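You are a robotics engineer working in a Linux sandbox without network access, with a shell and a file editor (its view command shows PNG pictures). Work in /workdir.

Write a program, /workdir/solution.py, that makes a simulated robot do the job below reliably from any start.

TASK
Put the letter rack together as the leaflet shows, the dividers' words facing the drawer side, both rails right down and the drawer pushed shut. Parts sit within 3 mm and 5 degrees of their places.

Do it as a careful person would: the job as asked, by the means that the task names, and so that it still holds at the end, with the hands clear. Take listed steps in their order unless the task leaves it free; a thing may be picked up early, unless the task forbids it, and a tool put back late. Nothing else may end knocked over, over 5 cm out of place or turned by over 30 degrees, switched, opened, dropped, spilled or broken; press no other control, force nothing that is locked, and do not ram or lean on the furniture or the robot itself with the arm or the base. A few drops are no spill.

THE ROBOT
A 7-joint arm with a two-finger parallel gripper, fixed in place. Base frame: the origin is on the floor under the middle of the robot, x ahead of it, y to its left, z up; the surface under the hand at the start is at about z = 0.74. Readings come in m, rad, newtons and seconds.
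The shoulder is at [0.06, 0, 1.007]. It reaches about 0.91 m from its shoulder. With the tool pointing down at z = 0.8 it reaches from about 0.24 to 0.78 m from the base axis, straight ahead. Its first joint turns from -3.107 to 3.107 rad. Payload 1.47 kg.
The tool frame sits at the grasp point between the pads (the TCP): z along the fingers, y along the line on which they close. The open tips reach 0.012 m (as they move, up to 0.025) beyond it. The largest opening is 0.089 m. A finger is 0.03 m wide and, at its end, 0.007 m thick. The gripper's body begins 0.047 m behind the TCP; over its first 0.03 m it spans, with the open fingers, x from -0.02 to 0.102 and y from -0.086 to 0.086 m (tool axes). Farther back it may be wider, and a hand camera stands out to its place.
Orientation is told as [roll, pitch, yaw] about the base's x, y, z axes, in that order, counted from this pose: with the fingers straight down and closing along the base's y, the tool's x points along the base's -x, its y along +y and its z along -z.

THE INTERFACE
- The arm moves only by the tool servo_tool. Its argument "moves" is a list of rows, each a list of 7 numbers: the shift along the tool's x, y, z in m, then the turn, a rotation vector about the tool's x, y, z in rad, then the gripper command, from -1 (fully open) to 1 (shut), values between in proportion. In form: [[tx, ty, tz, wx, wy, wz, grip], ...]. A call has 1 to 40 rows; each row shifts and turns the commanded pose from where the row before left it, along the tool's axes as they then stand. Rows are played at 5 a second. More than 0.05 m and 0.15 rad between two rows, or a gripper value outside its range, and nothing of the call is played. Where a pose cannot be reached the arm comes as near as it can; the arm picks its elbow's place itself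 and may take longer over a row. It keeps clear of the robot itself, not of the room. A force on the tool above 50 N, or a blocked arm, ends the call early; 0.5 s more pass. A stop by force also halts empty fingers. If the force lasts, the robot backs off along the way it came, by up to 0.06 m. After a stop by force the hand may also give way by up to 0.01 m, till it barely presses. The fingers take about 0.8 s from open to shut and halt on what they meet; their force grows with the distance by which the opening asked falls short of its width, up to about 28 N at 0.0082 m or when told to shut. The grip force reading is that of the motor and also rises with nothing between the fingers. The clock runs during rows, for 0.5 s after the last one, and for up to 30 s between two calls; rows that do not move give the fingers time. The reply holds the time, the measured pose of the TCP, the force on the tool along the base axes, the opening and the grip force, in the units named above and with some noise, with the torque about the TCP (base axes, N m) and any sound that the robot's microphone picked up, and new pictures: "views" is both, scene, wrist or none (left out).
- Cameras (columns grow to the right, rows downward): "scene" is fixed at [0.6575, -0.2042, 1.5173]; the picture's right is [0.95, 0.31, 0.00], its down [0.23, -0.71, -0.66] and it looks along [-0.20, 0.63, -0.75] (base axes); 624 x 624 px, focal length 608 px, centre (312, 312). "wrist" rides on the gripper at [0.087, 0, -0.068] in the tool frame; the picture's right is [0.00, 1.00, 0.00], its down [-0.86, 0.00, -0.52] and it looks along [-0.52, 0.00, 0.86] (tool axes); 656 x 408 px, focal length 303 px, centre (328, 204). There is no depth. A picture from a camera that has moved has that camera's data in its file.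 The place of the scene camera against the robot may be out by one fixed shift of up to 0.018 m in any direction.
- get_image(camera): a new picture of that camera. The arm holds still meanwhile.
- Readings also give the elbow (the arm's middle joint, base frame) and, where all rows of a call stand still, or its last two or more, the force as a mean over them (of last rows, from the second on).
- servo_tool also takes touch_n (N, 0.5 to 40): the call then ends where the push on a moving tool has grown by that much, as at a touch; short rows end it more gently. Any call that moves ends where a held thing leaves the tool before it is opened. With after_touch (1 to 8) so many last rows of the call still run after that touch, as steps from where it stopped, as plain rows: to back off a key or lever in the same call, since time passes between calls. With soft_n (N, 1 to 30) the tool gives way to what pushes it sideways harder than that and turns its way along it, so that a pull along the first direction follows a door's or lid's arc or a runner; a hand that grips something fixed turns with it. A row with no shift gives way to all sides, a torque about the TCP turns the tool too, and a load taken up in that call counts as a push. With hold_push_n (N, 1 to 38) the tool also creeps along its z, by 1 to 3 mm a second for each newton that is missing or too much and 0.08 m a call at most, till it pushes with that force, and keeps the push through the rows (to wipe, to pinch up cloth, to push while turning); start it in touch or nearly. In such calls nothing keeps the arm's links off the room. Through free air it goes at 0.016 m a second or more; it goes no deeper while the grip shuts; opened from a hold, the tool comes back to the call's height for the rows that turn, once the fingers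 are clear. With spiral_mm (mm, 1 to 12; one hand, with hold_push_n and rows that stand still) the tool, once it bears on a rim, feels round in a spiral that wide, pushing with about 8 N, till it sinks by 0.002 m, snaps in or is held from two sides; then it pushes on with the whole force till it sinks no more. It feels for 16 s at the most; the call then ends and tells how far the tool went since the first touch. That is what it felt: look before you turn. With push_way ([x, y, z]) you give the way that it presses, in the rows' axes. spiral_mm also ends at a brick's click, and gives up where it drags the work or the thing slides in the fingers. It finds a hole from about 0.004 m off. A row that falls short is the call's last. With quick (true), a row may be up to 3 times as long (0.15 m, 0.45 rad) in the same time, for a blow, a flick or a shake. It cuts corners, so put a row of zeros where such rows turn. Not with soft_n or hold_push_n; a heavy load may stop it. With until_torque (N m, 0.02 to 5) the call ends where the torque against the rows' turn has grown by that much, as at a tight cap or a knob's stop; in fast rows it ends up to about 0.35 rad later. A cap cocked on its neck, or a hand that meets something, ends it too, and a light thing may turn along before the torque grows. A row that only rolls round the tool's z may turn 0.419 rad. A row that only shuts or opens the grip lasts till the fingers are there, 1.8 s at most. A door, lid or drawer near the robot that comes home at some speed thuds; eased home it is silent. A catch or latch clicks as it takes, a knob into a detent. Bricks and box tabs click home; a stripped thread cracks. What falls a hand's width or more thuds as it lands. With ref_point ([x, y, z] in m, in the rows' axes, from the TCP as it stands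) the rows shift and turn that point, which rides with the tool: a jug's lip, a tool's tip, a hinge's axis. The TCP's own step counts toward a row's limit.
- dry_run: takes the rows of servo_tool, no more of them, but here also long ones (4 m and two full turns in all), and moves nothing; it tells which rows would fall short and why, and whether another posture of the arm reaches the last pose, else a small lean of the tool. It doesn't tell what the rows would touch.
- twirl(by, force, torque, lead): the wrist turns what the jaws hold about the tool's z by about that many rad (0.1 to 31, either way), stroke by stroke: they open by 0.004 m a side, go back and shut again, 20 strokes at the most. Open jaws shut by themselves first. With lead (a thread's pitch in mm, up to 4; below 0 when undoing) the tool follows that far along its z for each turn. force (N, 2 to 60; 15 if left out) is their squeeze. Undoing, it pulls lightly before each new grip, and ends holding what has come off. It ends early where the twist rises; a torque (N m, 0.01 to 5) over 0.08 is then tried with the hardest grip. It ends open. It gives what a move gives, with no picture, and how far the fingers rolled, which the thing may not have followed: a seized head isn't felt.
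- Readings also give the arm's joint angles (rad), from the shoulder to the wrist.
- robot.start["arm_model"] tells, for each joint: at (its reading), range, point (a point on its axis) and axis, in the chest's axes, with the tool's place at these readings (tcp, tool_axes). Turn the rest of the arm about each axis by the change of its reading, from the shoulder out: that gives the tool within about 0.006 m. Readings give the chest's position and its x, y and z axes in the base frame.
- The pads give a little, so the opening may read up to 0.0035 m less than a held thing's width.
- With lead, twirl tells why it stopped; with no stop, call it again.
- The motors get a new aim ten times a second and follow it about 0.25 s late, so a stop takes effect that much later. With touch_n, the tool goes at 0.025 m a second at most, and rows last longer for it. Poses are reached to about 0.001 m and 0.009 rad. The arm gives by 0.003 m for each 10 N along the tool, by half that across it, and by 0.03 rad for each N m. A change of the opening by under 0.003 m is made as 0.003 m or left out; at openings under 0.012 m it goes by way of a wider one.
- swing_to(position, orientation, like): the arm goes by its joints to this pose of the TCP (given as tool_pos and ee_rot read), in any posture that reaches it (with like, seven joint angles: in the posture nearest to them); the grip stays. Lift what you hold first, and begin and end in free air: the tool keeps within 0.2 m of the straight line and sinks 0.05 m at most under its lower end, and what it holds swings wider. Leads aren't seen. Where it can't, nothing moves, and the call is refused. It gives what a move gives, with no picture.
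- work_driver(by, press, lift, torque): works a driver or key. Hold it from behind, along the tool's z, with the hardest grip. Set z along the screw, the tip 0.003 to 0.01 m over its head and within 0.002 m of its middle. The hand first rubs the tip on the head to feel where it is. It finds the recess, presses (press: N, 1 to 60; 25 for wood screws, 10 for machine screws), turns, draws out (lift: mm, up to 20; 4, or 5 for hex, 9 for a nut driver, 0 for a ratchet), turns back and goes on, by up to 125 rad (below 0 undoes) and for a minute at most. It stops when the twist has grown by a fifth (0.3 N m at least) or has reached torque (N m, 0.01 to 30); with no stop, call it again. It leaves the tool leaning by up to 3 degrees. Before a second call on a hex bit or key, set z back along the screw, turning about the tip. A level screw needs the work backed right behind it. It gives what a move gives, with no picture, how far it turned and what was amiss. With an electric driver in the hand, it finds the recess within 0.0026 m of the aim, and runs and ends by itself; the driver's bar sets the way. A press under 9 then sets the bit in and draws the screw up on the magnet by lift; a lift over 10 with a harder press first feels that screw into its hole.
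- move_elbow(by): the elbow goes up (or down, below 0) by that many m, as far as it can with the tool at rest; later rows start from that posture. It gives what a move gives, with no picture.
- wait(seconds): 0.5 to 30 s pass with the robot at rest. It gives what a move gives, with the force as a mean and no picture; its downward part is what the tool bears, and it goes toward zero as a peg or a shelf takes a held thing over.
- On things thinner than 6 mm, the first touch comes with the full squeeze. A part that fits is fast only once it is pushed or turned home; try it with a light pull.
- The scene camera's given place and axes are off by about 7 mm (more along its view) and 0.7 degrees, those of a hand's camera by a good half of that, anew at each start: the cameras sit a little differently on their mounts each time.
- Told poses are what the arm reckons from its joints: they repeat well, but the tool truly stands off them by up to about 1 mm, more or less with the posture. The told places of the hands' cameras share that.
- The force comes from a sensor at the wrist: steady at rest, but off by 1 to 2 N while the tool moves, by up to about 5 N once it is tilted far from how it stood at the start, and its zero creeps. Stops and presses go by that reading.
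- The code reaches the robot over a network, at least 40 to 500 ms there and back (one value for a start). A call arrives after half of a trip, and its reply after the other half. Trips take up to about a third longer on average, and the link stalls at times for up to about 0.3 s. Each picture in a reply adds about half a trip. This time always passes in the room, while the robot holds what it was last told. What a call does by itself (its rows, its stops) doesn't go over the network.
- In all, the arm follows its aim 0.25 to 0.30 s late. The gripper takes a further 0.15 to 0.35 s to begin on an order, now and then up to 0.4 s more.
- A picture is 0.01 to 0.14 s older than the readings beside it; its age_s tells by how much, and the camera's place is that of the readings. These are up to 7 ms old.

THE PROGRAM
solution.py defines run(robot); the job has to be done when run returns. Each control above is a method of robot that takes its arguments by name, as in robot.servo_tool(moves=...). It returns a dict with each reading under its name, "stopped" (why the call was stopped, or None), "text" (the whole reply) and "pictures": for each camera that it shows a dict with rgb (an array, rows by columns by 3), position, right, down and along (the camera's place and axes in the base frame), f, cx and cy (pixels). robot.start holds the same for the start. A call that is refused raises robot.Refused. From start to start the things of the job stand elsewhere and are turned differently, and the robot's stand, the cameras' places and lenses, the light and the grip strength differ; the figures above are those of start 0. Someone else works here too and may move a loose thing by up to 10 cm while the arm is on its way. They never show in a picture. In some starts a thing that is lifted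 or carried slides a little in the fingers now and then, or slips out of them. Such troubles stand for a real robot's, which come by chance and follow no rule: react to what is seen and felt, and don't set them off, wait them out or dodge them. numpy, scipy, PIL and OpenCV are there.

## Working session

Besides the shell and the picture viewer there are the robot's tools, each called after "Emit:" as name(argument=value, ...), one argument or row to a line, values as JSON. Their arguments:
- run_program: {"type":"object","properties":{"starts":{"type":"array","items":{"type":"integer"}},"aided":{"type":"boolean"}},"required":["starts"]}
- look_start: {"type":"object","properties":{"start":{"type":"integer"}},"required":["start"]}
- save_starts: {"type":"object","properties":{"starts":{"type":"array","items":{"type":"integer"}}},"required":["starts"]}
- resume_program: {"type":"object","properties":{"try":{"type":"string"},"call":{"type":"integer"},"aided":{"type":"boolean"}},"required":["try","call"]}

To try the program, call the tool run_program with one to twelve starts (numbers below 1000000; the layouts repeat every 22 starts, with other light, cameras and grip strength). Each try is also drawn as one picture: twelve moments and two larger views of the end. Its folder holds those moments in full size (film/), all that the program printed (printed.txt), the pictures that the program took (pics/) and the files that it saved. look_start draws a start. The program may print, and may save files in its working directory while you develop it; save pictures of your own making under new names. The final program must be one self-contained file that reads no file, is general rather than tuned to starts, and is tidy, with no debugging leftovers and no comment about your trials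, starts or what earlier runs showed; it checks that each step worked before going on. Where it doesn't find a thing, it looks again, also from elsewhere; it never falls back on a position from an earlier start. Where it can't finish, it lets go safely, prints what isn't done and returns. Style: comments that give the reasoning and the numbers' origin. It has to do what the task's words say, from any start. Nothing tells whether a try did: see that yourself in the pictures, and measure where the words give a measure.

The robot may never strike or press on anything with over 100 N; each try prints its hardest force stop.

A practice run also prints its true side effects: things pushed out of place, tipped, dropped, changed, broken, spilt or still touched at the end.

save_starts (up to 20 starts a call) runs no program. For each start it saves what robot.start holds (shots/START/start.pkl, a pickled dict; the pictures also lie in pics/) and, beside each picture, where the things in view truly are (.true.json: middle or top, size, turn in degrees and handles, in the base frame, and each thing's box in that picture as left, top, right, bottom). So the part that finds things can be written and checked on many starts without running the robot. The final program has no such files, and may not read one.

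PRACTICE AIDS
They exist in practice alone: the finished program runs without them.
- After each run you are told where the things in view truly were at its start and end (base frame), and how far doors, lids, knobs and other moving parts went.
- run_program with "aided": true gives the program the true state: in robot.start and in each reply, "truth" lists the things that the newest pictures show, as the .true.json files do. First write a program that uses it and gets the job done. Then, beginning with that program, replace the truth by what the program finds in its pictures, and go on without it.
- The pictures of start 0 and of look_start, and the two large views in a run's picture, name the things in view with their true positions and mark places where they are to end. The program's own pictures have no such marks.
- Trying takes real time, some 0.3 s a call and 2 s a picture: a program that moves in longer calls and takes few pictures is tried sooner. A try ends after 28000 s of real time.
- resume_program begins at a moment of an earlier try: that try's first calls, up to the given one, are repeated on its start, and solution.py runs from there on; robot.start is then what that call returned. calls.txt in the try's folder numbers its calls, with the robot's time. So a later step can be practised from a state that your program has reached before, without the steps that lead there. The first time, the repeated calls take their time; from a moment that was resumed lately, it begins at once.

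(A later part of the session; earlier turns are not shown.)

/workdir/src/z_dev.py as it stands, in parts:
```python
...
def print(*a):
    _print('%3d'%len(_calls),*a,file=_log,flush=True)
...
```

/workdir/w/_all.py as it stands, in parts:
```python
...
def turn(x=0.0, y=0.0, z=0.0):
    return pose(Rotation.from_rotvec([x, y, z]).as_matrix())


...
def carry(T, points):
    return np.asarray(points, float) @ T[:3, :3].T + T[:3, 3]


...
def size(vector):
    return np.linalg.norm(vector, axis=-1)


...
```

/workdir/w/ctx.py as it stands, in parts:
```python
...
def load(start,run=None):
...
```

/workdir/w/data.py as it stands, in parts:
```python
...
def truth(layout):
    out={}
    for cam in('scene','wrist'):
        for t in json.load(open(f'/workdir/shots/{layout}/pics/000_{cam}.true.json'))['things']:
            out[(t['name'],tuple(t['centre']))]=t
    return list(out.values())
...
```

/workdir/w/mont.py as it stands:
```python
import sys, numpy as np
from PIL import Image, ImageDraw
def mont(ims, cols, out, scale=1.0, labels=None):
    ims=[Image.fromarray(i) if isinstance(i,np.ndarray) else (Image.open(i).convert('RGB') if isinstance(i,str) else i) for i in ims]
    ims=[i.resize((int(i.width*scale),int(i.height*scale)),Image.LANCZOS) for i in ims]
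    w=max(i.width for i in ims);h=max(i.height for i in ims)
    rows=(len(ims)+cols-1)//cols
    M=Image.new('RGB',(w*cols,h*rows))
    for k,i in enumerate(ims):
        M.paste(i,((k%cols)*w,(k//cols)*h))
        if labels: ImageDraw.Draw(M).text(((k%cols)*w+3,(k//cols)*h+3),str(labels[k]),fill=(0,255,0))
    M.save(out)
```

```bash
cd /workdir && cat src/f_job.py src/g_parts.py
```

```text
# ----------------------------------------------------------------------------
# Step 1: the base must stand within easy reach, with room for the drawer.
# ----------------------------------------------------------------------------

UPRIGHT_REACH = 0.705                         # how far out a divider can be lifted upright
RECESS = np.array([RECESS_X, RECESS_Y, 0]) * MM
MOUTH_X = sum(MOUTH_XS) / 2
BASE_OUTLINE = along(oblong((-BASE_X, BASE_X), (-BASE_Y, BASE_Y), 0), 10)[0]
# The floor space of the whole drawer in front of its opening, with a finger on each side.
DRAWER_WAY = along(oblong((MOUTH_X - 48, MOUTH_X + 48), (-BASE_Y - 108, -BASE_Y), 0), 10)[0]


def tray_gap(points, tray_at):
    """The least level distance of the points from a tray (below 0: they overlap it)."""
    beyond = np.abs(carry(inverse(tray_at), points)[:, :2]) - np.array([TRAY_X, TRAY_Y]) * MM
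    return (size(beyond.clip(0)) + beyond.max(1).clip(max=0)).min()


def trail(base_at, way):
    """The base's pose after its recess was drawn along a short way. It swings like a
    trailer; 0.12 m is the mean arm of the friction under it."""
    lever = base_at[:3, :3] @ RECESS
    angle = np.cross(lever, way)[2] / (0.12 ** 2 + lever @ lever)
    return shift(*way) @ base_at @ shift(*RECESS) @ turn(z=angle) @ shift(*-RECESS)


class Setup(Bench):
    def find_all(self):
        """Find the base and all that is not in it yet; the first time, calibrate as well."""
        first = not self.overview
        views = self.survey()
        middle = self.arm.radial(self.ahead, 0.55, self.table)[:3, 3]
        for thing in self.things:
            if not thing.held:
                thing.at = None
        if not any(self.spot(self.base, [view], middle, 0.35, 2, ROUGH if first else None)
                   for view in (views[1], views[0], views[2])):
            raise Trouble("the base is not to be seen")
        self.move_base(self.base.at)
        if first:
            top = carry(self.base.at, [0, 0, BASE_TOP * MM])
            side = np.sign(self.arm.bearing(self.arm.tool[:3, 3])[0] - self.ahead)
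            rounds = [self.look_at(top, 0.34, spin) for spin in (-1.9 * side, 0, 1.9 * side)]
            self.calibrate(views + rounds)
            self.overview = views + rounds
        for thing in self.things:
            if thing.at is None and not any(
                    self.spot(thing, views, np.r_[middle[:2], self.table + height * MM], 0.5)
                    for height in self.footings(thing)):
                raise Trouble(f"the {thing.name} is not to be seen")
        # The dividers' tray is the one on the left.
        self.trays[0].at, self.trays[1].at = sorted(
            (tray.at for tray in self.trays), key=lambda at: -self.arm.bearing(at[:3, 3])[0])
        self.sure = True

    def tray_pull(self):
        """The shift of the dividers' tray that brings all of them within upright reach."""
        waiting = [self.arm.bearing(d.at[:3, 3]) for d in self.dividers if d not in self.seats]
        direction, distance = max(waiting, key=lambda bearing: bearing[1], default=(0, 0))
        return carry(turn(z=direction), [min(0, UPRIGHT_REACH - distance), 0, 0])

    def want_of_room(self, base_at, trays, margin):
        """By how much (m) a place for the base falls short of what the other steps need."""
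        distance = self.arm.bearing(base_at[:3, 3])[1]
        way = carry(base_at, DRAWER_WAY)
        out = size((way - self.arm.shoulder)[:, :2])
        floor = np.vstack([carry(base_at, BASE_OUTLINE), way])
        # Beyond 0.58 m the leaning hand is near the end of its reach; the leaflet begins
        # at about 0.75 m; inside 0.22 m the arm is folded too tightly.
        wants = [distance - 0.58, out.max() - 0.72, 0.22 - out.min()]
        wants += [10 * MM - tray_gap(floor, tray) for tray in trays]
        # The wrist cannot turn far enough to put the drawer in from the far side.
        away = wrap(heading(base_at) + np.pi / 2 - self.arm.bearing(way.mean(0))[0])
        wants.append(0.1 * (abs(away) - SPIN_LIMIT + 0.2))
        return sum(max(0, want + margin) for want in wants)

    def best_pull(self, trays):
        """The straight pull at the recess that leaves the base best placed."""
        arm, pulls = self.arm, []
        inward = arm.bearing(self.base.at[:3, 3])[0] + np.pi
        farthest = size((carry(self.base.at, BASE_OUTLINE) - arm.shoulder)[:, :2]).max()
        for direction in inward + np.arange(-180, 180, 6) * DEG:
            way = carry(turn(z=direction), [10 * MM, 0, 0])
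            at, scrape = self.base.at, 0
            for count in range(1, 26):
                at = trail(at, way)
                outline = carry(at, BASE_OUTLINE)
                # It must brush neither the trays nor the leaflet, which is close behind it.
                scrape = max(scrape, size((outline - arm.shoulder)[:, :2]).max() - max(farthest, 0.72),
                             *(8 * MM - tray_gap(outline, tray.at) for tray in self.trays))
                cost = self.want_of_room(at, trays, 25 * MM) + 3 * scrape + 0.03 * count * size(way)
                pulls.append((cost, count * way, outline))
        for cost, way, outline in sorted(pulls, key=lambda pull: pull[0])[:150]:
            if self.on_table(outline, self.overview).mean() > 0.9:
                print(f"  pull {np.round(way / MM)} cost {cost / MM:.0f}")
                return way
        raise Trouble("the table has no room for the base")

    def tray_places(self):
        """Where the trays are, and where the dividers' one is going to be."""
        return [tray.at for tray in self.trays] + [shift(*self.tray_pull()) @ self.trays[0].at]

    def cramped(self):
        # A place that was good enough to begin with is not given up for a small want.
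        return self.want_of_room(self.base.at, self.tray_places(), -8 * MM * bool(self.seats)) > 0

    def bring_base(self):
        self.pulls += 1
        if self.pulls > 6:
            raise Trouble("the base could not be brought to a free place")
        self.pull_base(self.best_pull(self.tray_places()))

    def pull_base(self, way):
        """Draw the base along by its recess, with the shut fingers as a pin in it."""
        arm, base = self.arm, self.base
        floor = carry(base.at, RECESS + [0, 0, (BASE_TOP - RECESS_DEPTH + 0.5) * MM])
        direction, distance = arm.bearing(floor)
        # The tips, 30 by 13 mm, have 14 mm of play across and 8 mm along their width.
        play = 12 * MM * way / size(way)
        arm.open_to(0)
        for lean in np.arange(0, 0.7, 0.05):
            for spin in sorted((np.pi / 2, -np.pi / 2), key=lambda a: abs(a - arm.to_polar(arm.aim)[5])):
                pin = arm.from_polar([direction, distance, floor[2], 0, -lean, spin]) @ shift(z=-tip_length(0))
                above, pulled = shift(z=25 * MM) @ pin, shift(*way + play) @ pin
                path = [above] + [blend(pin, pulled, share) for share in np.linspace(0, 1, 12)]
                if all(arm.reaches(T) and self.room(T, 0, spare=[base]) > 8 * MM for T in path):
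                    self.travel(above)
                    arm.rest()
                    arm.feel(pin, force=4, pace=2 * MM)
                    if arm.tool[2, 3] < pin[2, 3] + 3 * MM:
                        # The recess is shallow, so the tips are kept pressed on its floor.
                        arm.move(pulled, pace=6 * MM, hold_push_n=6)
                        print("  pulled", lean, arm.stopped, arm.force, (arm.tool - pulled)[:3, 3] / MM)
                        arm.aim = arm.tool
                        for _ in range(10):
                            self.move_base(trail(base.at, way / 10))
                    arm.move(shift(*-play / 3 + 5 * MM * UP) @ arm.aim, shift(z=35 * MM) @ arm.aim)
                    guess = base.at
                    view = self.look_at(carry(base.at, [0, 0, BASE_TOP * MM]), 0.3, spin)
                    if not self.spot(base, [view], base.at[:3, 3], 0.15, 2):
                        raise Trouble("the base did not come along")
                    self.move_base(base.at)
                    print("  against the guess", between(guess, base.at) / [MM, MM, MM, DEG, DEG, DEG])
                    return
        raise Trouble("the base is out of reach")


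# ----------------------------------------------------------------------------
# What all parts have in common: taking one, lining it up, and easing it in.
# ----------------------------------------------------------------------------

UNITS = np.array([MM, MM, MM, DEG, DEG, DEG])


def grasp(x, y, tips, width, spin, lean=0.0):
    """The tool's pose in a part's frame, with the fingertips round (x, y, tips), all in mm.
    spin turns the camera from +x; lean tilts the wrist away from the camera's side."""
    return (shift(x * MM, y * MM, tips * MM) @ turn(z=spin) @ turn(y=-lean) @ OUTWARD
            @ shift(z=-tip_length(width * MM)))


class Handling(Setup):
    def roomiest(self, options, poses, spare, enough=5 * MM):
        """The first option that leaves the hand enough room, else the one with the most.
        poses gives, for an option, the tool's poses with their openings."""
        best, most = None, -1 * MM
        for option in options:
            if all(self.arm.reaches(T) for T, _ in poses(option)):
                room = min(self.room(T, opening, spare, enough) for T, opening in poses(option))
                if room > most:
                    best, most = option, room
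                if room == enough:
                    break
        print(f"  room {most / MM:.1f}", *([] if best is None else [self.arm.to_polar(T)[3:] for T, _ in poses(best)]))
        if best is None:
            raise Trouble("the hand has no room")
        return best

    def choose(self, part, grasps, places, opening, release):
        """A grasp that suits both where the part is and one of its places on the base."""
        def poses(option):
            hold, place = option
            pick = part.at @ hold
            return (pick, opening), (shift(z=20 * MM) @ pick, opening), (self.base.at @ place @ hold, release)
        return self.roomiest([(hold, place) for hold in grasps for place in places], poses, [part])[0]

    def inspect(self, part, hold, aside):
        """Measure a part from two sides just before it is taken. Gives the first view."""
        before = part.at
        views = []
        for offset, back in ((shift(*aside), 0.11), (shift(), 0.07)):
            self.travel(self.within_reach(part.at @ offset @ hold @ shift(z=-back)))
            views.append(self.look())
            share = self.eyes.fit({part: self.leeway(part)}, views)[0]
            if share < 0.6:
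                facing = part.at
                if not self.spot(part, views, part.at[:3, 3], 30 * MM, 2):
                    raise Trouble(f"the {part.name} is not where it was")
                part.at = part.like(facing)
        print(f"  inspect {part.name} {share:.2f}", between(before, part.at) / UNITS)
        return views[0]

    def take(self, part, hold, width):
        """Close the fingers on a part that is width (mm) across."""
        arm = self.arm
        goal = part.at @ hold
        if not arm.feel(goal @ shift(z=-35 * MM), goal):
            raise Trouble(f"the fingers met something over the {part.name}")
        arm.open_to(0)
        print(f"  took {part.name}: opening {arm.opening / MM:.1f}", arm.force)
        if not -4 < arm.opening / MM - width < 2:
            raise Trouble(f"the fingers missed the {part.name}")
        # The pads centre and square the part; the other ways it stays as it stood.
        astray = between(goal, arm.tool) * [1, 0, 1, 0, 1, 0]
        part.at, part.held = inverse(hold @ step(astray)), True

    def lift(self, part, height):
        if not self.arm.nudge(height * UP, pace=4 * MM):
            raise Trouble(f"the {part.name} did not come up ({self.arm.stopped})")

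    def let_go(self, part, opening):
        self.arm.open_to(opening)
        part.at, part.held = part.place(self.arm.tool), False

    def hand_for(self, part, place):
        """The tool's pose that puts the held part at a pose in the base's frame."""
        return self.base.at @ place @ inverse(part.at)

    def off(self, part, place):
        """How far (mm, degrees) a part is from a pose in the base's frame."""
        return between(self.base.at @ place, part.place(self.arm.tool)) / UNITS

    def sight(self, part):
        """Measure the held part and the base in one picture, so that the errors of the
        camera and of the arm cancel between them."""
        view = self.look()
        before = part.at, self.base.at
        leeway = HELD[[1, 0, 2, 4, 3, 5]] if part is self.drawer else HELD
        shares = self.eyes.fit({part: leeway, self.base: STANDING}, [view])
        self.move_base(self.base.at)
        print("  sight", np.round(shares, 2), "part", between(before[0], part.at) / UNITS,
              "base", between(before[1], self.base.at) / UNITS)
        if min(shares) < 0.45:
            raise Trouble(f"the {part.name} and the base are not as expected")

    def line_up(self, part, place, point, axes):
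        """Bring the held part to a pose on the base, with a point of it (mm) exactly
        right along the base's axes that are named."""
        arm = self.arm
        self.travel(shift(z=35 * MM) @ self.hand_for(part, place))
        self.sight(part)
        if not arm.feel(shift(z=30 * MM) @ self.hand_for(part, place),
                        shift(z=4 * MM) @ self.hand_for(part, place)):
            raise Trouble(f"the {part.name} met something on its way down")
        self.sight(part)
        if not arm.trim(self.hand_for(part, place), carry(self.base.at @ place, np.array(point) * MM),
                        self.base.at[:3, axes].T):
            raise Trouble(f"the {part.name} met something near its place")

    def ease_in(self, part, way, distance, slides):
        """Advance the held part along way. Where it bears on a rim, keep a light push
        and slide it aside (mm, in the base's axes) until the push goes."""
        arm = self.arm
        goal = shift(*distance * way) @ arm.aim
        if arm.feel(goal, force=3, pace=1 * MM) and arm.push(way) < 1.5:
            return
        left = max(0.0, (goal[:3, 3] - arm.aim[:3, 3]) @ way)
        slides, slide, push = iter(slides), np.zeros(3), 0
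        while True:
            if push < 2:
                left = max(0.0, left - 1 * MM)
            else:
                slide = next(slides, None)
                if slide is None:
                    raise Trouble(f"the {part.name} does not find its way in")
            aside = self.base.at[:3, :3] @ slide * MM
            if not arm.move(shift(*aside - left * way) @ goal, pace=0.5 * MM, rest=2):
                raise Trouble(f"the {part.name} is stuck ({arm.stopped})")
            push = arm.push(way)
            print(f"    left {left / MM:.1f} push {push:.1f} slide {slide}", arm.force - arm.free_force)
            if left == 0 and push < 1.5:
                return

    def check(self, part, seat):
        """Look whether a part that was let go stands in its place."""
        view = self.look()
        part.at = self.base.at @ seat
        shares = self.eyes.fit({part: SEATED / 4, self.base: STANDING}, [view])
        miss = self.off(part, seat)
        print(f"  CHECK {part.name}", np.round(shares, 2), miss)
        self.seats[part] = seat
        self.move_base(self.base.at)
```

```bash
cd /workdir && cat src/h_steps.py src/z_dev.py build.py; cat w/ctx.py w/showfit.py w/calls.py w/t12.py w/data.py
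```

```text
# ----------------------------------------------------------------------------
# The leaflet's steps 2 to 8.
# ----------------------------------------------------------------------------

class Job(Handling):
    # -- dividers -------------------------------------------------------------

    def divider_grasps(self, divider, overlap=24):
        top = DIVIDER_TOPS[divider.name.split()[0]]
        return [grasp(0, 0, top - overlap, 6, spin) for spin in (np.pi, 0)]

    def face_robot(self, part):
        """Of a flat part's two like poses, take the one whose -y side is toward the robot."""
        if part.at[:2, 1] @ (part.at[:2, 3] - self.arm.shoulder[:2]) < 0:
            part.at = part.at @ turn(z=np.pi)

    def shows_words(self, divider, view):
        """Whether the divider's -y face has print on it: it runs just under the top."""
        top = DIVIDER_TOPS[divider.name.split()[0]]
        band = np.stack(np.meshgrid(np.arange(-28, 29), -3, np.arange(top - 22, top - 8)), -1).reshape(-1, 3)
        points = carry(divider.at, band * MM)
        seen = self.eyes.in_sight(view, points, self.things)
        if seen.mean() < 0.5:
            raise Trouble(f"the face of the {divider.name} is hidden")
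        grey = np.log(sample(view.rgb, self.eyes.project(view, points[seen])[0])[:, 1])
        spread = np.ptp(np.percentile(grey, [5, 95]))
        print(f"  words {spread:.2f} seen {seen.mean():.2f}")
        return spread > 0.2

    def shift_tray(self, way):
        """Slide the dividers' tray by the nearest divider in it."""
        arm = self.arm
        waiting = [d for d in self.dividers if d not in self.seats]
        handle = min(waiting, key=lambda d: arm.bearing(d.at[:3, 3])[1])
        self.face_robot(handle)
        hold = self.roomiest(self.divider_grasps(handle, 30), lambda g: [(handle.at @ g, 0.024)], [handle])
        arm.open_to(0.024)
        self.inspect(handle, hold, (0, -0.09, 0))
        self.take(handle, hold, 6)
        start = arm.aim
        arm.nudge(way, pace=4 * MM)
        print("  tray shifted", way / MM, arm.stopped, arm.force, arm.reply["wrist_torque"], arm.opening)
        self.let_go(handle, 0.024)
        self.tray_shift += arm.aim[:3, 3] - start[:3, 3]
        for thing in [self.trays[0]] + [d for d in waiting if d is not handle]:
            thing.at = arm.aim @ inverse(start) @ thing.at
        arm.nudge(60 * MM * UP, pace=12 * MM)
        view = self.look_at(carry(self.trays[0].at, [0, 0, 0.05]), 0.32, arm.to_polar(arm.aim)[5] / 2, 0.3)
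        for thing in [self.trays[0], *waiting]:
            before = thing.at
            self.spot(thing, [view], thing.at[:3, 3], 0.025, 1)
            print("   ", thing.name, (thing.at[:3, 3] - before[:3, 3]) / MM)

    def fetch_divider(self, divider, slot):
        if self.arm.bearing(divider.at[:3, 3])[1] > UPRIGHT_REACH + 2 * MM:
            way = self.tray_pull()
            self.shift_tray(way * (1 + 6 * MM / size(way)))
        elif size(self.tray_shift) > 35 * MM and not self.tray_pull().any() and self.dividers[1] in self.seats:
            self.shift_tray(-self.tray_shift)
        self.face_robot(divider)
        self.arm.open_to(0.024)
        hold = self.choose(divider, self.divider_grasps(divider), [slot], 0.024, 0.014)
        if not self.shows_words(divider, self.inspect(divider, hold, (0, -0.09, 0))):
            divider.at = divider.at @ turn(z=np.pi)
            hold = self.choose(divider, self.divider_grasps(divider), [slot], 0.024, 0.014)
        self.take(divider, hold, 6)
        self.lift(divider, 18 * MM)

    def put_divider(self, divider):
        arm = self.arm
        slot = shift(SLOT_X * MM, SLOT_YS[self.dividers.index(divider)] * MM, (BASE_TOP - TAB) * MM)
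        if not divider.held:
            self.fetch_divider(divider, slot)

        def corner_at(depth, short, tilt=5 * DEG):
            """One corner of the tab goes in first, short of the slot's end."""
            return slot @ shift((40 - short) * MM, 0, (TAB - depth) * MM) @ turn(y=tilt) @ shift(-40 * MM)

        self.line_up(divider, corner_at(-3, 3), (40, 0, 0), [1])
        lined = arm.aim @ inverse(self.hand_for(divider, corner_at(-3, 3)))
        self.ease_in(divider, -UP, 7.5 * MM, [(0, y, 0) for y in (2, -2, 3.5, -3.5, 5, -5)])
        # With that corner against the slot's end, the other one is sure to clear its own.
        path = [corner_at(4.5, 3), corner_at(4.5, -1.5), corner_at(5, -1.5, 0), slot @ shift(z=-3 * MM)]
        arm.feel(*[lined @ self.hand_for(divider, place) for place in path], force=8, pace=1.5 * MM)
        print("  in", self.off(divider, slot), arm.stopped, arm.force - arm.free_force)
        if self.off(divider, slot)[2] > 4:
            raise Trouble(f"the {divider.name} does not go down")
        self.let_go(divider, 0.014)
        arm.nudge(60 * MM * UP, pace=12 * MM)
        self.check(divider, slot)

    # -- rails ----------------------------------------------------------------

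    def put_rail(self, rail):
        arm = self.arm
        x = RAIL_XS[self.rails.index(rail)]
        seats = [shift(x * MM, 0, BASE_TOP * MM) @ turn(z=yaw) for yaw in (np.pi / 2, -np.pi / 2)]
        # The fingers would meet the dividers' ears, so the rail is let go a little high.
        high = shift(z=9 * MM)
        if not rail.held:
            grasps = [grasp(along, 0, RAIL_TOP - 15, 6, spin, lean * DEG)
                      for lean in (0, 10, 20, 30) for along in (0, -12, 12, -24, 24, -36, 36) for spin in (0, np.pi)]
            hold = self.choose(rail, grasps, [high @ seat for seat in seats], 0.024, 0.014)
            arm.open_to(0.024)
            self.inspect(rail, hold, (0, -0.07, 0))
            self.take(rail, hold, 6)
            self.lift(rail, 18 * MM)
        seat = max(seats, key=lambda seat: self.clearance(rail, high @ seat, 0.014))
        self.line_up(rail, shift(z=33 * MM) @ seat, (0, 0, 0), [0, 1])
        self.ease_in(rail, -UP, 24 * MM, [(2, 0, 0), (-2, 0, 0), (0, 2, 0), (0, -2, 0), (4, 0, 0), (-4, 0, 0)])
        print("  in", self.off(rail, high @ seat), arm.stopped, arm.force - arm.free_force)
        self.let_go(rail, 0.014)
        arm.nudge(25 * MM * UP, pace=8 * MM)
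        arm.open_to(0)
        above = arm.aim
        arm.feel(shift(z=-24 * MM) @ above, force=12, pace=1.5 * MM)
        tips = carry(inverse(self.base.at) @ arm.tool, hand_shape(0).skin)[:, 2].min() / MM
        print("  pressed", tips - BASE_TOP - RAIL_TOP, arm.stopped, arm.force - arm.free_force)
        arm.move(above, shift(z=50 * MM) @ above, pace=12 * MM)
        self.check(rail, seat)

    def clearance(self, part, place, opening):
        """The bare hand's room with the held part at a pose on the base."""
        tool = self.hand_for(part, place)
        if not self.arm.reaches(tool):
            return -1.0
        part.held, at, part.at = False, part.at, None
        room = self.room(tool, opening)
        part.held, part.at = True, at
        return room

    # -- drawer ---------------------------------------------------------------

    def put_drawer(self, drawer):
        arm = self.arm
        seat = shift(MOUTH_X * MM, (-BASE_Y - DRAWER_FACE) * MM, MOUTH_ZS[0] * MM)

        def out_by(mm, rise=0.5):
            return seat @ shift(0, -mm * MM, rise * MM)

        if not drawer.held:
            grasps = [grasp(0, -13 + 0.4 * lean, 9 + 0.26 * lean, 50, spin, lean * DEG)
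                      for lean in (0, 10, 20) for spin in (np.pi / 2, -np.pi / 2)]
            hold = self.choose(drawer, grasps, [out_by(44)], 0.064, 0.058)
            arm.open_to(0.064)
            self.inspect(drawer, hold, (0.06, 0, 0))
            self.take(drawer, hold, 50)
            self.lift(drawer, 18 * MM)
        self.line_up(drawer, out_by(86, 4), (0, DRAWER_BACK, 0), [0])
        # A touch on the table gives the height of the drawer's bottom better than pictures do.
        arm.feel(shift(z=-15 * MM) @ arm.aim, force=4, pace=1 * MM)
        low = self.off(drawer, out_by(86, -MOUTH_ZS[0]))
        print("  table touch", low, arm.stopped, arm.force - arm.free_force)
        start = out_by(83, 0.5 + low[2])
        arm.trim(self.hand_for(drawer, start), carry(self.base.at @ start, [0, DRAWER_BACK * MM, 0]),
                 self.base.at[:3, [0, 2]].T) or arm.trim(self.hand_for(drawer, start), carry(self.base.at @ start, [0, DRAWER_BACK * MM, 0]),
                 self.base.at[:3, [0, 2]].T)
        inward = self.base.at[:3, 1]
        self.ease_in(drawer, inward, 9 * MM, [(0, 0, 1.5), (0, 0, -1.5), (2, 0, -1.5), (2, 0, 1.5), (-2, 0, 1.5), (-2, 0, -1.5)])
        print("  entered", self.off(drawer, out_by(74)), arm.force - arm.free_force)
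        arm.feel(shift(*30 * MM * inward) @ arm.aim, force=4, pace=2 * MM)
        print("  in", self.off(drawer, out_by(44)), arm.stopped, arm.force - arm.free_force)
        self.let_go(drawer, 0.058)
        arm.nudge(45 * MM * UP, pace=10 * MM)
        self.shut_drawer(seat)

    def shut_drawer(self, seat):
        """Push on the front plate with a fingertip on each side of the knob."""
        arm, drawer = self.arm, self.drawer
        inward = self.base.at[:3, 1]
        pushes = [grasp(0, DRAWER_FACE - 5 - 15, 13, 28, spin) for spin in (np.pi / 2, -np.pi / 2)]
        push = self.roomiest(pushes, lambda g: [(self.base.at @ seat @ g, 0.028)], [drawer, self.base])
        arm.open_to(0.028)
        behind = shift(*-8 * MM * inward) @ drawer.at @ push
        if not arm.feel(shift(z=35 * MM) @ behind, behind):
            raise Trouble("the fingers met something in front of the drawer")
        arm.feel(shift(*4 * MM * inward) @ self.base.at @ seat @ push, force=4, pace=2 * MM)
        print("  shut", between(self.base.at @ seat, arm.tool @ inverse(push)) / UNITS, arm.stopped, arm.force - arm.free_force)
        back = shift(*-8 * MM * inward) @ arm.aim
        arm.move(back, shift(z=70 * MM) @ back, pace=10 * MM)
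        self.check(drawer, seat)

    # -- pen cup --------------------------------------------------------------

    def put_cup(self, cup):
        arm = self.arm
        floor = shift(*RECESS + (BASE_TOP - RECESS_DEPTH) * MM * UP)
        outward = arm.bearing(self.base.at[:3, 3])[0] - heading(self.base.at)
        seats = [floor @ turn(z=outward + yaw * DEG) for yaw in sorted(range(-140, 141, 20), key=abs)]
        if not cup.held:
            cup.at = shift(*cup.at[:3, 3]) @ turn(z=arm.bearing(cup.at[:3, 3])[0])
            grasps = [grasp(0, 0, CUP_TOP - 20, 48, 0, lean * DEG) @ shift(z=10 * MM) for lean in range(0, 51, 5)]
            grasps = [g for g in grasps if arm.slack(shift(z=20 * MM) @ cup.at @ g) > 15 * MM]
            hold = self.choose(cup, grasps, seats, 0.07, 0.06)
            arm.open_to(0.07)
            self.inspect(cup, hold, (0, 0.07, 0))
            self.take(cup, hold, 48)
            self.lift(cup, 18 * MM)
        seat = max(seats, key=lambda seat: self.clearance(cup, seat, 0.06))
        self.line_up(cup, shift(z=(RECESS_DEPTH + 4) * MM) @ seat, (0, 0, 0), [0, 1])
        self.ease_in(cup, -UP, 8 * MM, [(3, 0, 0), (0, 3, 0), (-3, 0, 0), (0, -3, 0)])
        arm.feel(shift(z=-8 * MM) @ arm.aim, force=4, pace=1 * MM)
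        print("  in", self.off(cup, seat), arm.stopped, arm.force - arm.free_force)
        self.let_go(cup, 0.062)
        arm.move(arm.aim @ shift(z=-70 * MM), pace=10 * MM)
        self.check(cup, seat)

    # -- the whole job --------------------------------------------------------

    def next_step(self):
        """The next thing to do, in the leaflet's order; None when all is in."""
        if not self.sure:
            return self.find_all,
        waiting = [part for part in (*self.dividers, *self.rails, self.drawer, self.cup) if part not in self.seats]
        if not waiting:
            return None
        part = waiting[0]
        if not part.held and self.drawer not in self.seats and self.cramped():
            return self.bring_base,
        put = (self.put_divider if part in self.dividers else self.put_rail if part in self.rails
               else self.put_drawer if part is self.drawer else self.put_cup)
        return put, part

    def back_off(self):
        """After a mishap: note what has left the hand, and draw straight up."""
        arm = self.arm
        self.sure = False
        for part in self.things:
            if part.held and arm.opening < 2 * MM:
                part.held, part.at = False, None
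        if not any(part.held for part in self.things):
            arm.open_to(min(arm.opening + 10 * MM, FULL_OPENING))
        arm.move(self.within_reach(shift(z=50 * MM) @ arm.aim), pace=5 * MM)

    def do(self, action, *arguments):
        action(*arguments)

    def work(self):
        mishaps = 0
        while step := self.next_step():
            try:
                self.do(*step)
            except Trouble as trouble:
                print("TROUBLE", trouble)
                mishaps += 1
                if mishaps > 2:
                    raise
                self.back_off()


def run(robot):
    try:
        Job(robot).work()
    except Trouble as trouble:
        print("Not done:", trouble)


import pickle, sys, time, traceback, builtins
_log=open('dev.txt','w'); _calls=[]; _print=builtins.print
np.set_printoptions(linewidth=200,suppress=True,precision=3)
def print(*a):
    _print('%3d'%len(_calls),*a,file=_log,flush=True)
class _Robot:
    def __init__(s,r): s.r=r; s.start=r.start; s.Refused=r.Refused
    def __getattr__(s,n):
        def f(**k):
            r=getattr(s.r,n)(**k); _calls.append((n,k,r)); return r
        return f
_run=run; _jobs=[]; _init=Job.__init__; _fits=[]
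def _i(s,r): _init(s,r); _jobs.append(s)
Job.__init__=_i
_look=Job.look
def _l(s):
    v=_look(s); v.call=len(_calls); return v
Job.look=_l
_fit=Eyes.fit
def _f(s,loose,views,*a,**k):
    before={t.name:(None if t.at is None else t.at.copy(),t.held) for t in s.things}
    q=_fit(s,loose,views,*a,**k)
    _fits.append(dict(call=len(_calls),views=[v.call for v in views],loose={t.name:l for t,l in loose.items()},before=before,after={t.name:(None if t.at is None else t.at.copy(),t.held) for t in s.things},mount=s.mount.copy(),q=q,args=(a,k)))
    return q
Eyes.fit=_f
def run(robot):
    t0=time.time()
    try: _run(_Robot(robot))
    except Exception: print(traceback.format_exc()); _print('CRASH')
    j=_jobs[0]
    print('real %.0f cpu %.0f sim %.0f'%(time.time()-t0,time.process_time(),j.arm.reply['t']))
    pickle.dump(dict(start=robot.start,calls=_calls,fits=_fits,wood=j.wood,lens=j.eyes.lens,things={t.name:(t.at,t.held) for t in j.things}),open('log.pkl','wb'))
_KEYS='wood table ahead tray_shift sure pulls'.split()
def _do(s,action,*a):
    r=s.arm.reply
    pickle.dump(dict(job={k:getattr(s,k) for k in _KEYS},arm={k:getattr(s.arm,k) for k in('aim','grip','free_force','shoulder')},eyes={k:getattr(s.eyes,k) for k in('mount','lens')},ov=[(v.raw.astype(np.uint8),v.focal,v.centre,v.tool) for v in s.overview],at={t.name:(t.at,t.held) for t in s.things},seats={t.name:v for t,v in s.seats.items()}),open('check_%.1f_%d.pkl'%(r['t'],round(r['tool_pos'][0]*1e4)),'wb'))
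    print('STEP',action.__name__,*[x.name for x in a],'t',r['t'])
    action(*a)
Job.do=_do
_w=Job.work
def _work(s):
    import glob
    r=s.arm.robot.start
    if r['t']>0:
        for f in sorted(glob.glob('/workdir/runs/*/check_*.pkl'),reverse=True):
            if f.endswith('_%.1f_%d.pkl'%(r['t'],round(r['tool_pos'][0]*1e4))):
                c=pickle.load(open(f,'rb')); break
        else: raise Trouble('no checkpoint')
        s.__dict__.update(c['job']); s.arm.__dict__.update(c['arm']); s.eyes.__dict__.update(c['eyes'])
        s.overview=[View(dict(rgb=a,f=f,cx=m[0]+.5,cy=m[1]+.5),T,0.089).balance(s.wood) for a,f,m,T in c['ov']]
        for t in s.things: t.at,t.held=c['at'][t.name]
        s.seats={t:c['seats'][t.name] for t in s.things if t.name in c['seats']}
    _w(s)
Job.work=_work
_start=Job.__init__
def _i2(s,r):
    if r.start['t']>0:
        st=pickle.load(open('/workdir/shots/0/start.pkl','rb'))
        r.start={**st,**r.start,'pictures':st['pictures']}
    _start(s,r)
Job.__init__=_i2
import glob,sys
pat='[a-y]' if 'final' in sys.argv else '[a-z]'
open('/workdir/solution.py','w').write(''.join(open(f).read() for f in sorted(glob.glob(f'/workdir/src/{pat}_*.py'))))
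compile(open('/workdir/solution.py').read(),'solution.py','exec')
from lib import *
np.set_printoptions(linewidth=200,suppress=True,precision=3)
def load(start,run=None):
    d=sorted(glob.glob(f'/workdir/runs/{run or "*"}_start{start}'))[-1]
    L=pickle.load(open(d+'/log.pkl','rb'))
    class R: start=L['start']
    if 'arm_model' not in R.start or 'scene' not in (R.start.get('pictures') or {}):
        st=pickle.load(open('/workdir/shots/0/start.pkl','rb')); R.start={**st,**R.start,'pictures':st['pictures']}
    J=Job(R); J.wood=L['wood']; J.eyes.lens=L.get('lens',J.eyes.lens)
    def view(c):
        r=L['calls'][c-1][2]; v=View(r['pictures']['wrist'],toolpose(r),r['opening']).balance(L['wood']); v.call=c; return v
    def state(c,k=0,when='before'):
        f=[f for f in L['fits'] if f['call']==c][k]
        J.eyes.mount=f['mount'].copy()
        for t in J.things: t.at,t.held=f[when][t.name]
        J.table=J.base.at[2,3] if J.base.at is not None else TABLE
        return f
    return L,J,view,state
def save(*ims):
    H=max(i.shape[0] for i in ims); W=max(i.shape[1] for i in ims)
    ims=[np.pad(i,((0,H-i.shape[0]),(0,W-i.shape[1]),(0,0))) for i in ims]
    n=max(1,1400//W)
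    while len(ims)%n and len(ims)>n: ims.append(ims[0]*0)
    cv2.imwrite('/workdir/w/o.png',np.vstack([np.hstack(ims[k:k+n]) for k in range(0,len(ims),n)])[...,::-1])
# python showfit.py START call[:k],call.. [scale] [crop]  -> overlay of the (k-th/last) fit made at that call
from ctx import *
L,J,view,state=load(*sys.argv[1].split('@')); ims=[]
for c in sys.argv[2].split(','):
    c,_,w=c.partition(':')
    f=state(int(c),int(w or -1),'after')
    for v in f['views']: ims.append(overlay(J.eyes,view(v),[t for t in J.things if t.name in f['loose']],int(sys.argv[3]) if len(sys.argv)>3 else 1,len(sys.argv)>4))
save(*ims)
from lib import *
np.set_printoptions(linewidth=220,precision=3,suppress=True)
d=sorted(glob.glob(f'/workdir/runs/*_start{sys.argv[1]}'))[-1]
L=pickle.load(open(d+'/log.pkl','rb'))
a,b=(int(x) for x in sys.argv[2:4])
for i,(n,k,r) in enumerate(L['calls'],1):
    if a<=i<=b and 'tool_pos' in r:
        print(i,n[:5],len(k.get('moves',[])),'t%.0f'%r['t'],np.array(r['tool_pos'])*1e3,np.array(r['ee_rot']),'o%.1f'%(r['opening']*1e3),'F',np.array(r.get('mean force',r['wrist_force'])).round(1),'T',r['wrist_torque'],np.array(r['joint angles']).round(2) if len(sys.argv)>4 else '',(r['stopped'] or '')[:50], *[f'{x}={r[x]}' for x in r if 'sound' in x or 'hear' in x])
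from ctx import *
G=np.stack(np.meshgrid(np.arange(-7,7.1,.5),np.arange(-5,20.1,1),np.arange(-8,8.1,.75)+.5),-1).reshape(-1,3)
S=np.array([shift(x*MM,0,z*MM)@turn(y=p*DEG) for x,z,p in G])
for s in sys.argv[1:]:
    L,J,view,state=load(*s.split('@')); refs={}
    for f in L['fits']:
        held=[n for n,(a,h) in f['before'].items() if h]
        if not held or held[0] not in f['loose']: continue
        ref=refs.setdefault(held[0],f['before'][held[0]][0])
        state(f['call']); part=[t for t in J.things if t.held][0]; v=view(f['call']); part.at=ref
        lee=(HELD[[1,0,2,4,3,5]] if part is J.drawer else HELD).copy(); lee[lee==3*MM]=.1*MM; lee[lee==3*DEG]=.1*DEG
        J.eyes.fit({part:lee},[v])
        t=time.time(); sc=J.eyes.scan(v,part,v.tool@S@part.at); t=time.time()-t
        near=(np.abs(G)<=[1,1.5,1]).all(1); k=sc.argmax(); kn=np.flatnonzero(near)[sc[near].argmax()]
        cost=sc-0.02*size(G/[1,2,1]); k2=cost.argmax()
        print(s,f['call'],part.name,'near',G[kn],'%.2f'%sc[kn],'best',G[k],'+%.2f'%(sc[k]-sc[kn]),G[k2],'%.1fs'%t)
import numpy as np, json, pickle, glob
def truth(layout):
    out={}
    for cam in('scene','wrist'):
        for t in json.load(open(f'/workdir/shots/{layout}/pics/000_{cam}.true.json'))['things']:
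            out[(t['name'],tuple(t['centre']))]=t
    return list(out.values())
def survey(start):
    st,log=pickle.load(open(glob.glob(f'/workdir/runs/00[78]_start{start}/log.pkl')[0],'rb'))
    T={}
    for r in [st]+[r for _,_,r in log]:
        for t in r.get('truth',[]): T[(t['name'],tuple(t['centre']))]=t
    return st,[r['pictures']['wrist'] for _,_,r in log if r.get('pictures')],list(T.values())
```

View /workdir/start0/pics/000_scene.png

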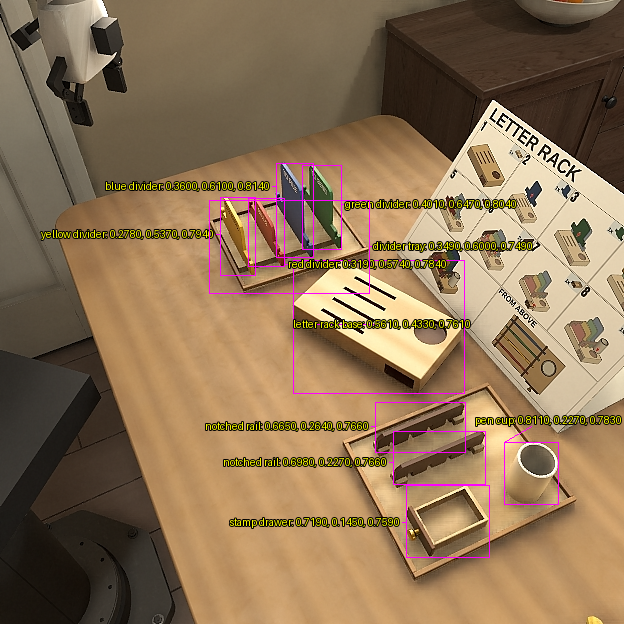

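```bash
cd /workdir/w && cat lib.py && cat > t13.py <<'E'
from lib import *
from data import truth
np.set_printoptions(linewidth=200,suppress=True,precision=2)
for s in list(range(22))+list(range(22,44)):
    if s<22: st=pickle.load(open(f'/workdir/shots/{s}/start.pkl','rb'))
    else: st=pickle.load(open(glob.glob(f'/workdir/runs/00[78]_start{s}/log.pkl')[0],'rb'))[0]
    p=st['pictures']['scene']; sh=np.array(st['chest position'])+st['arm_model']['point'][1]
    b=[t for t in truth(s%22) if 'base' in t['name']][0]; c=np.array(b['centre'])
    a=np.arctan2(*(c-sh)[1::-1]); R=turn(z=-a)
    if s%2==0 or s<22: print(s,'cam in radial frame',carry(R,p['position']-sh*[1,1,0]-[0,0,.74]),'f',round(p['f']),p['rgb'].shape,'dist %.2f'%size(c-p['position']),'elev %.0f'%(np.degrees(np.arcsin(-p['along'][2]))))
E
python t13.py; ls /workdir/runs/012_start34/film | head -30
```

```text
import sys,glob,time
src=''.join(open(f).read() for f in sorted(glob.glob('/workdir/src/[a-y]_*.py')))
exec(compile(src,'/workdir/w/_all.py','exec')); open('/workdir/w/_all.py','w').write(src)
import pickle
from mont import mont
DOWN=pose(np.diag([-1.,1,-1]))
def toolpose(r): return pose(Rotation.from_euler('xyz',r['ee_rot']).as_matrix(),r['tool_pos'])@DOWN
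def tpose(t): return shift(*t['centre'][:2],t['foot_top_z'][0])@turn(z=t['yaw']*DEG)
def overlay(eyes,view,things,scale=1,crop=False):
    im=np.clip(view.rgb*[160,125,90],0,255).astype(np.uint8); im=cv2.resize(im,None,fx=scale,fy=scale,interpolation=cv2.INTER_CUBIC); allp=[]
    for t in things:
        idx,n,miss,c=eyes.match(view,t,list(set(things+eyes.things)),1.5)
        px=eyes.project(view,carry(t.place(view.tool),t.shape.points[idx]))[0]; allp+=list(px)
        for p,m,k in zip(px,miss,c):
            col=(0,255,0) if abs(m)<.7 and k>.05 else ((255,0,0) if k>.05 else (255,0,255))
            cv2.circle(im,tuple(((p+.5)*scale-.5).round().astype(int)),int(scale>=3),col,-1)
    if crop and allp:
        lo=np.maximum((np.min(allp,0)-12)*scale,0).astype(int); hi=((np.max(allp,0)+12)*scale).astype(int); im=im[lo[1]:hi[1],lo[0]:hi[0]]
    return im
0 cam in radial frame [ 0.32 -0.55  0.78] f 608 (624, 624, 3) dist 0.99 elev 48
1 cam in radial frame [ 0.12 -0.39  0.83] f 544 (624, 624, 3) dist 1.03 elev 50
2 cam in radial frame [ 0.22 -0.6   0.68] f 587 (624, 624, 3) dist 0.97 elev 42
3 cam in radial frame [0.03 0.41 0.74] f 766 (624, 624, 3) dist 1.00 elev 43
4 cam in radial frame [ 0.21 -0.72  1.07] f 857 (624, 624, 3) dist 1.32 elev 50
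5 cam in radial frame [ 0.23 -0.46  0.83] f 610 (624, 624, 3) dist 1.01 elev 51
6 cam in radial frame [-0.04 -0.87  0.79] f 827 (624, 624, 3) dist 1.32 elev 33
7 cam in radial frame [ 0.3  -0.67  0.64] f 615 (624, 624, 3) dist 0.99 elev 38
8 cam in radial frame [0.27 0.59 0.7 ] f 738 (624, 624, 3) dist 0.98 elev 43
9 cam in radial frame [ 0.34 -0.72  0.65] f 630 (624, 624, 3) dist 1.00 elev 39
10 cam in radial frame [ 0.11 -0.56  0.64] f 565 (624, 624, 3) dist 0.99 elev 37
11 cam in radial frame [ 0.37 -0.54  0.8 ] f 605 (624, 624, 3) dist 0.96 elev 49
12 cam in radial frame [ 0.34 -0.44  0.88] f 591 (624, 624, 3) dist 1.02 elev 57
13 cam in radial frame [ 0.39 -0.53  0.84] f 585 (624, 624, 3) dist 1.01 elev 55
14 cam in radial frame [0.27 0.68 1.14] f 857 (624, 624, 3) dist 1.35 elev 53
15 cam in radial frame [ 0.36 -0.63  0.72] f 638 (624, 624, 3) dist 0.98 elev 43
16 cam in radial frame [0.35 0.64 0.72] f 729 (624, 624, 3) dist 0.99 elev 45
17 cam in radial frame [0.02 0.48 0.63] f 561 (624, 624, 3) dist 0.97 elev 34
18 cam in radial frame [0.3  0.54 0.78] f 735 (624, 624, 3) dist 1.00 elev 48
19 cam in radial frame [ 0.49 -0.69  0.58] f 662 (624, 624, 3) dist 0.90 elev 34
20 cam in radial frame [0.37 0.59 0.79] f 722 (624, 624, 3) dist 1.01 elev 48
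21 cam in radial frame [0.14 0.61 0.59] f 572 (624, 624, 3) dist 1.00 elev 33
22 cam in radial frame [0.21 0.59 0.65] f 686 (624, 624, 3) dist 0.97 elev 38
24 cam in radial frame [ 0.45 -0.63  0.75] f 619 (624, 624, 3) dist 0.98 elev 47
26 cam in radial frame [ 0.29 -0.55  0.83] f 646 (624, 624, 3) dist 1.01 elev 50
28 cam in radial frame [ 0.29 -0.57  0.78] f 636 (624, 624, 3) dist 0.99 elev 48
30 cam in radial frame [ 0.4  -0.62  0.71] f 633 (624, 624, 3) dist 0.96 elev 44
32 cam in radial frame [ 0.36 -0.5   0.88] f 615 (624, 624, 3) dist 1.03 elev 56
34 cam in radial frame [ 0.14 -0.6   0.61] f 574 (624, 624, 3) dist 0.99 elev 34
36 cam in radial frame [0.14 0.48 0.77] f 591 (624, 624, 3) dist 0.99 elev 45
38 cam in radial frame [0.33 0.62 0.73] f 635 (624, 624, 3) dist 0.99 elev 44
40 cam in radial frame [0.35 0.51 0.83] f 713 (624, 624, 3) dist 1.00 elev 53
42 cam in radial frame [ 0.11 -0.87  0.89] f 857 (624, 624, 3) dist 1.34 elev 38
00_0s.png
01_25s.png
02_71s.png
03_103s.png
04_132s.png
05_180s.png
06_241s.png
07_315s.png
08_393s.png
09_484s.png
10_632s.png
11_784s.png
```

```bash
cd /workdir/w && python -c "
import cv2,numpy as np,glob
fs=sorted(glob.glob('/workdir/runs/012_start34/film/*.png'))
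ims=[cv2.imread(fs[k]) for k in (7,9,10,11)]
print(ims[0].shape)
cv2.imwrite('o.png',np.vstack([np.hstack(ims[:2]),np.hstack(ims[2:])]))
"
```

```text
(400, 640, 3)
```

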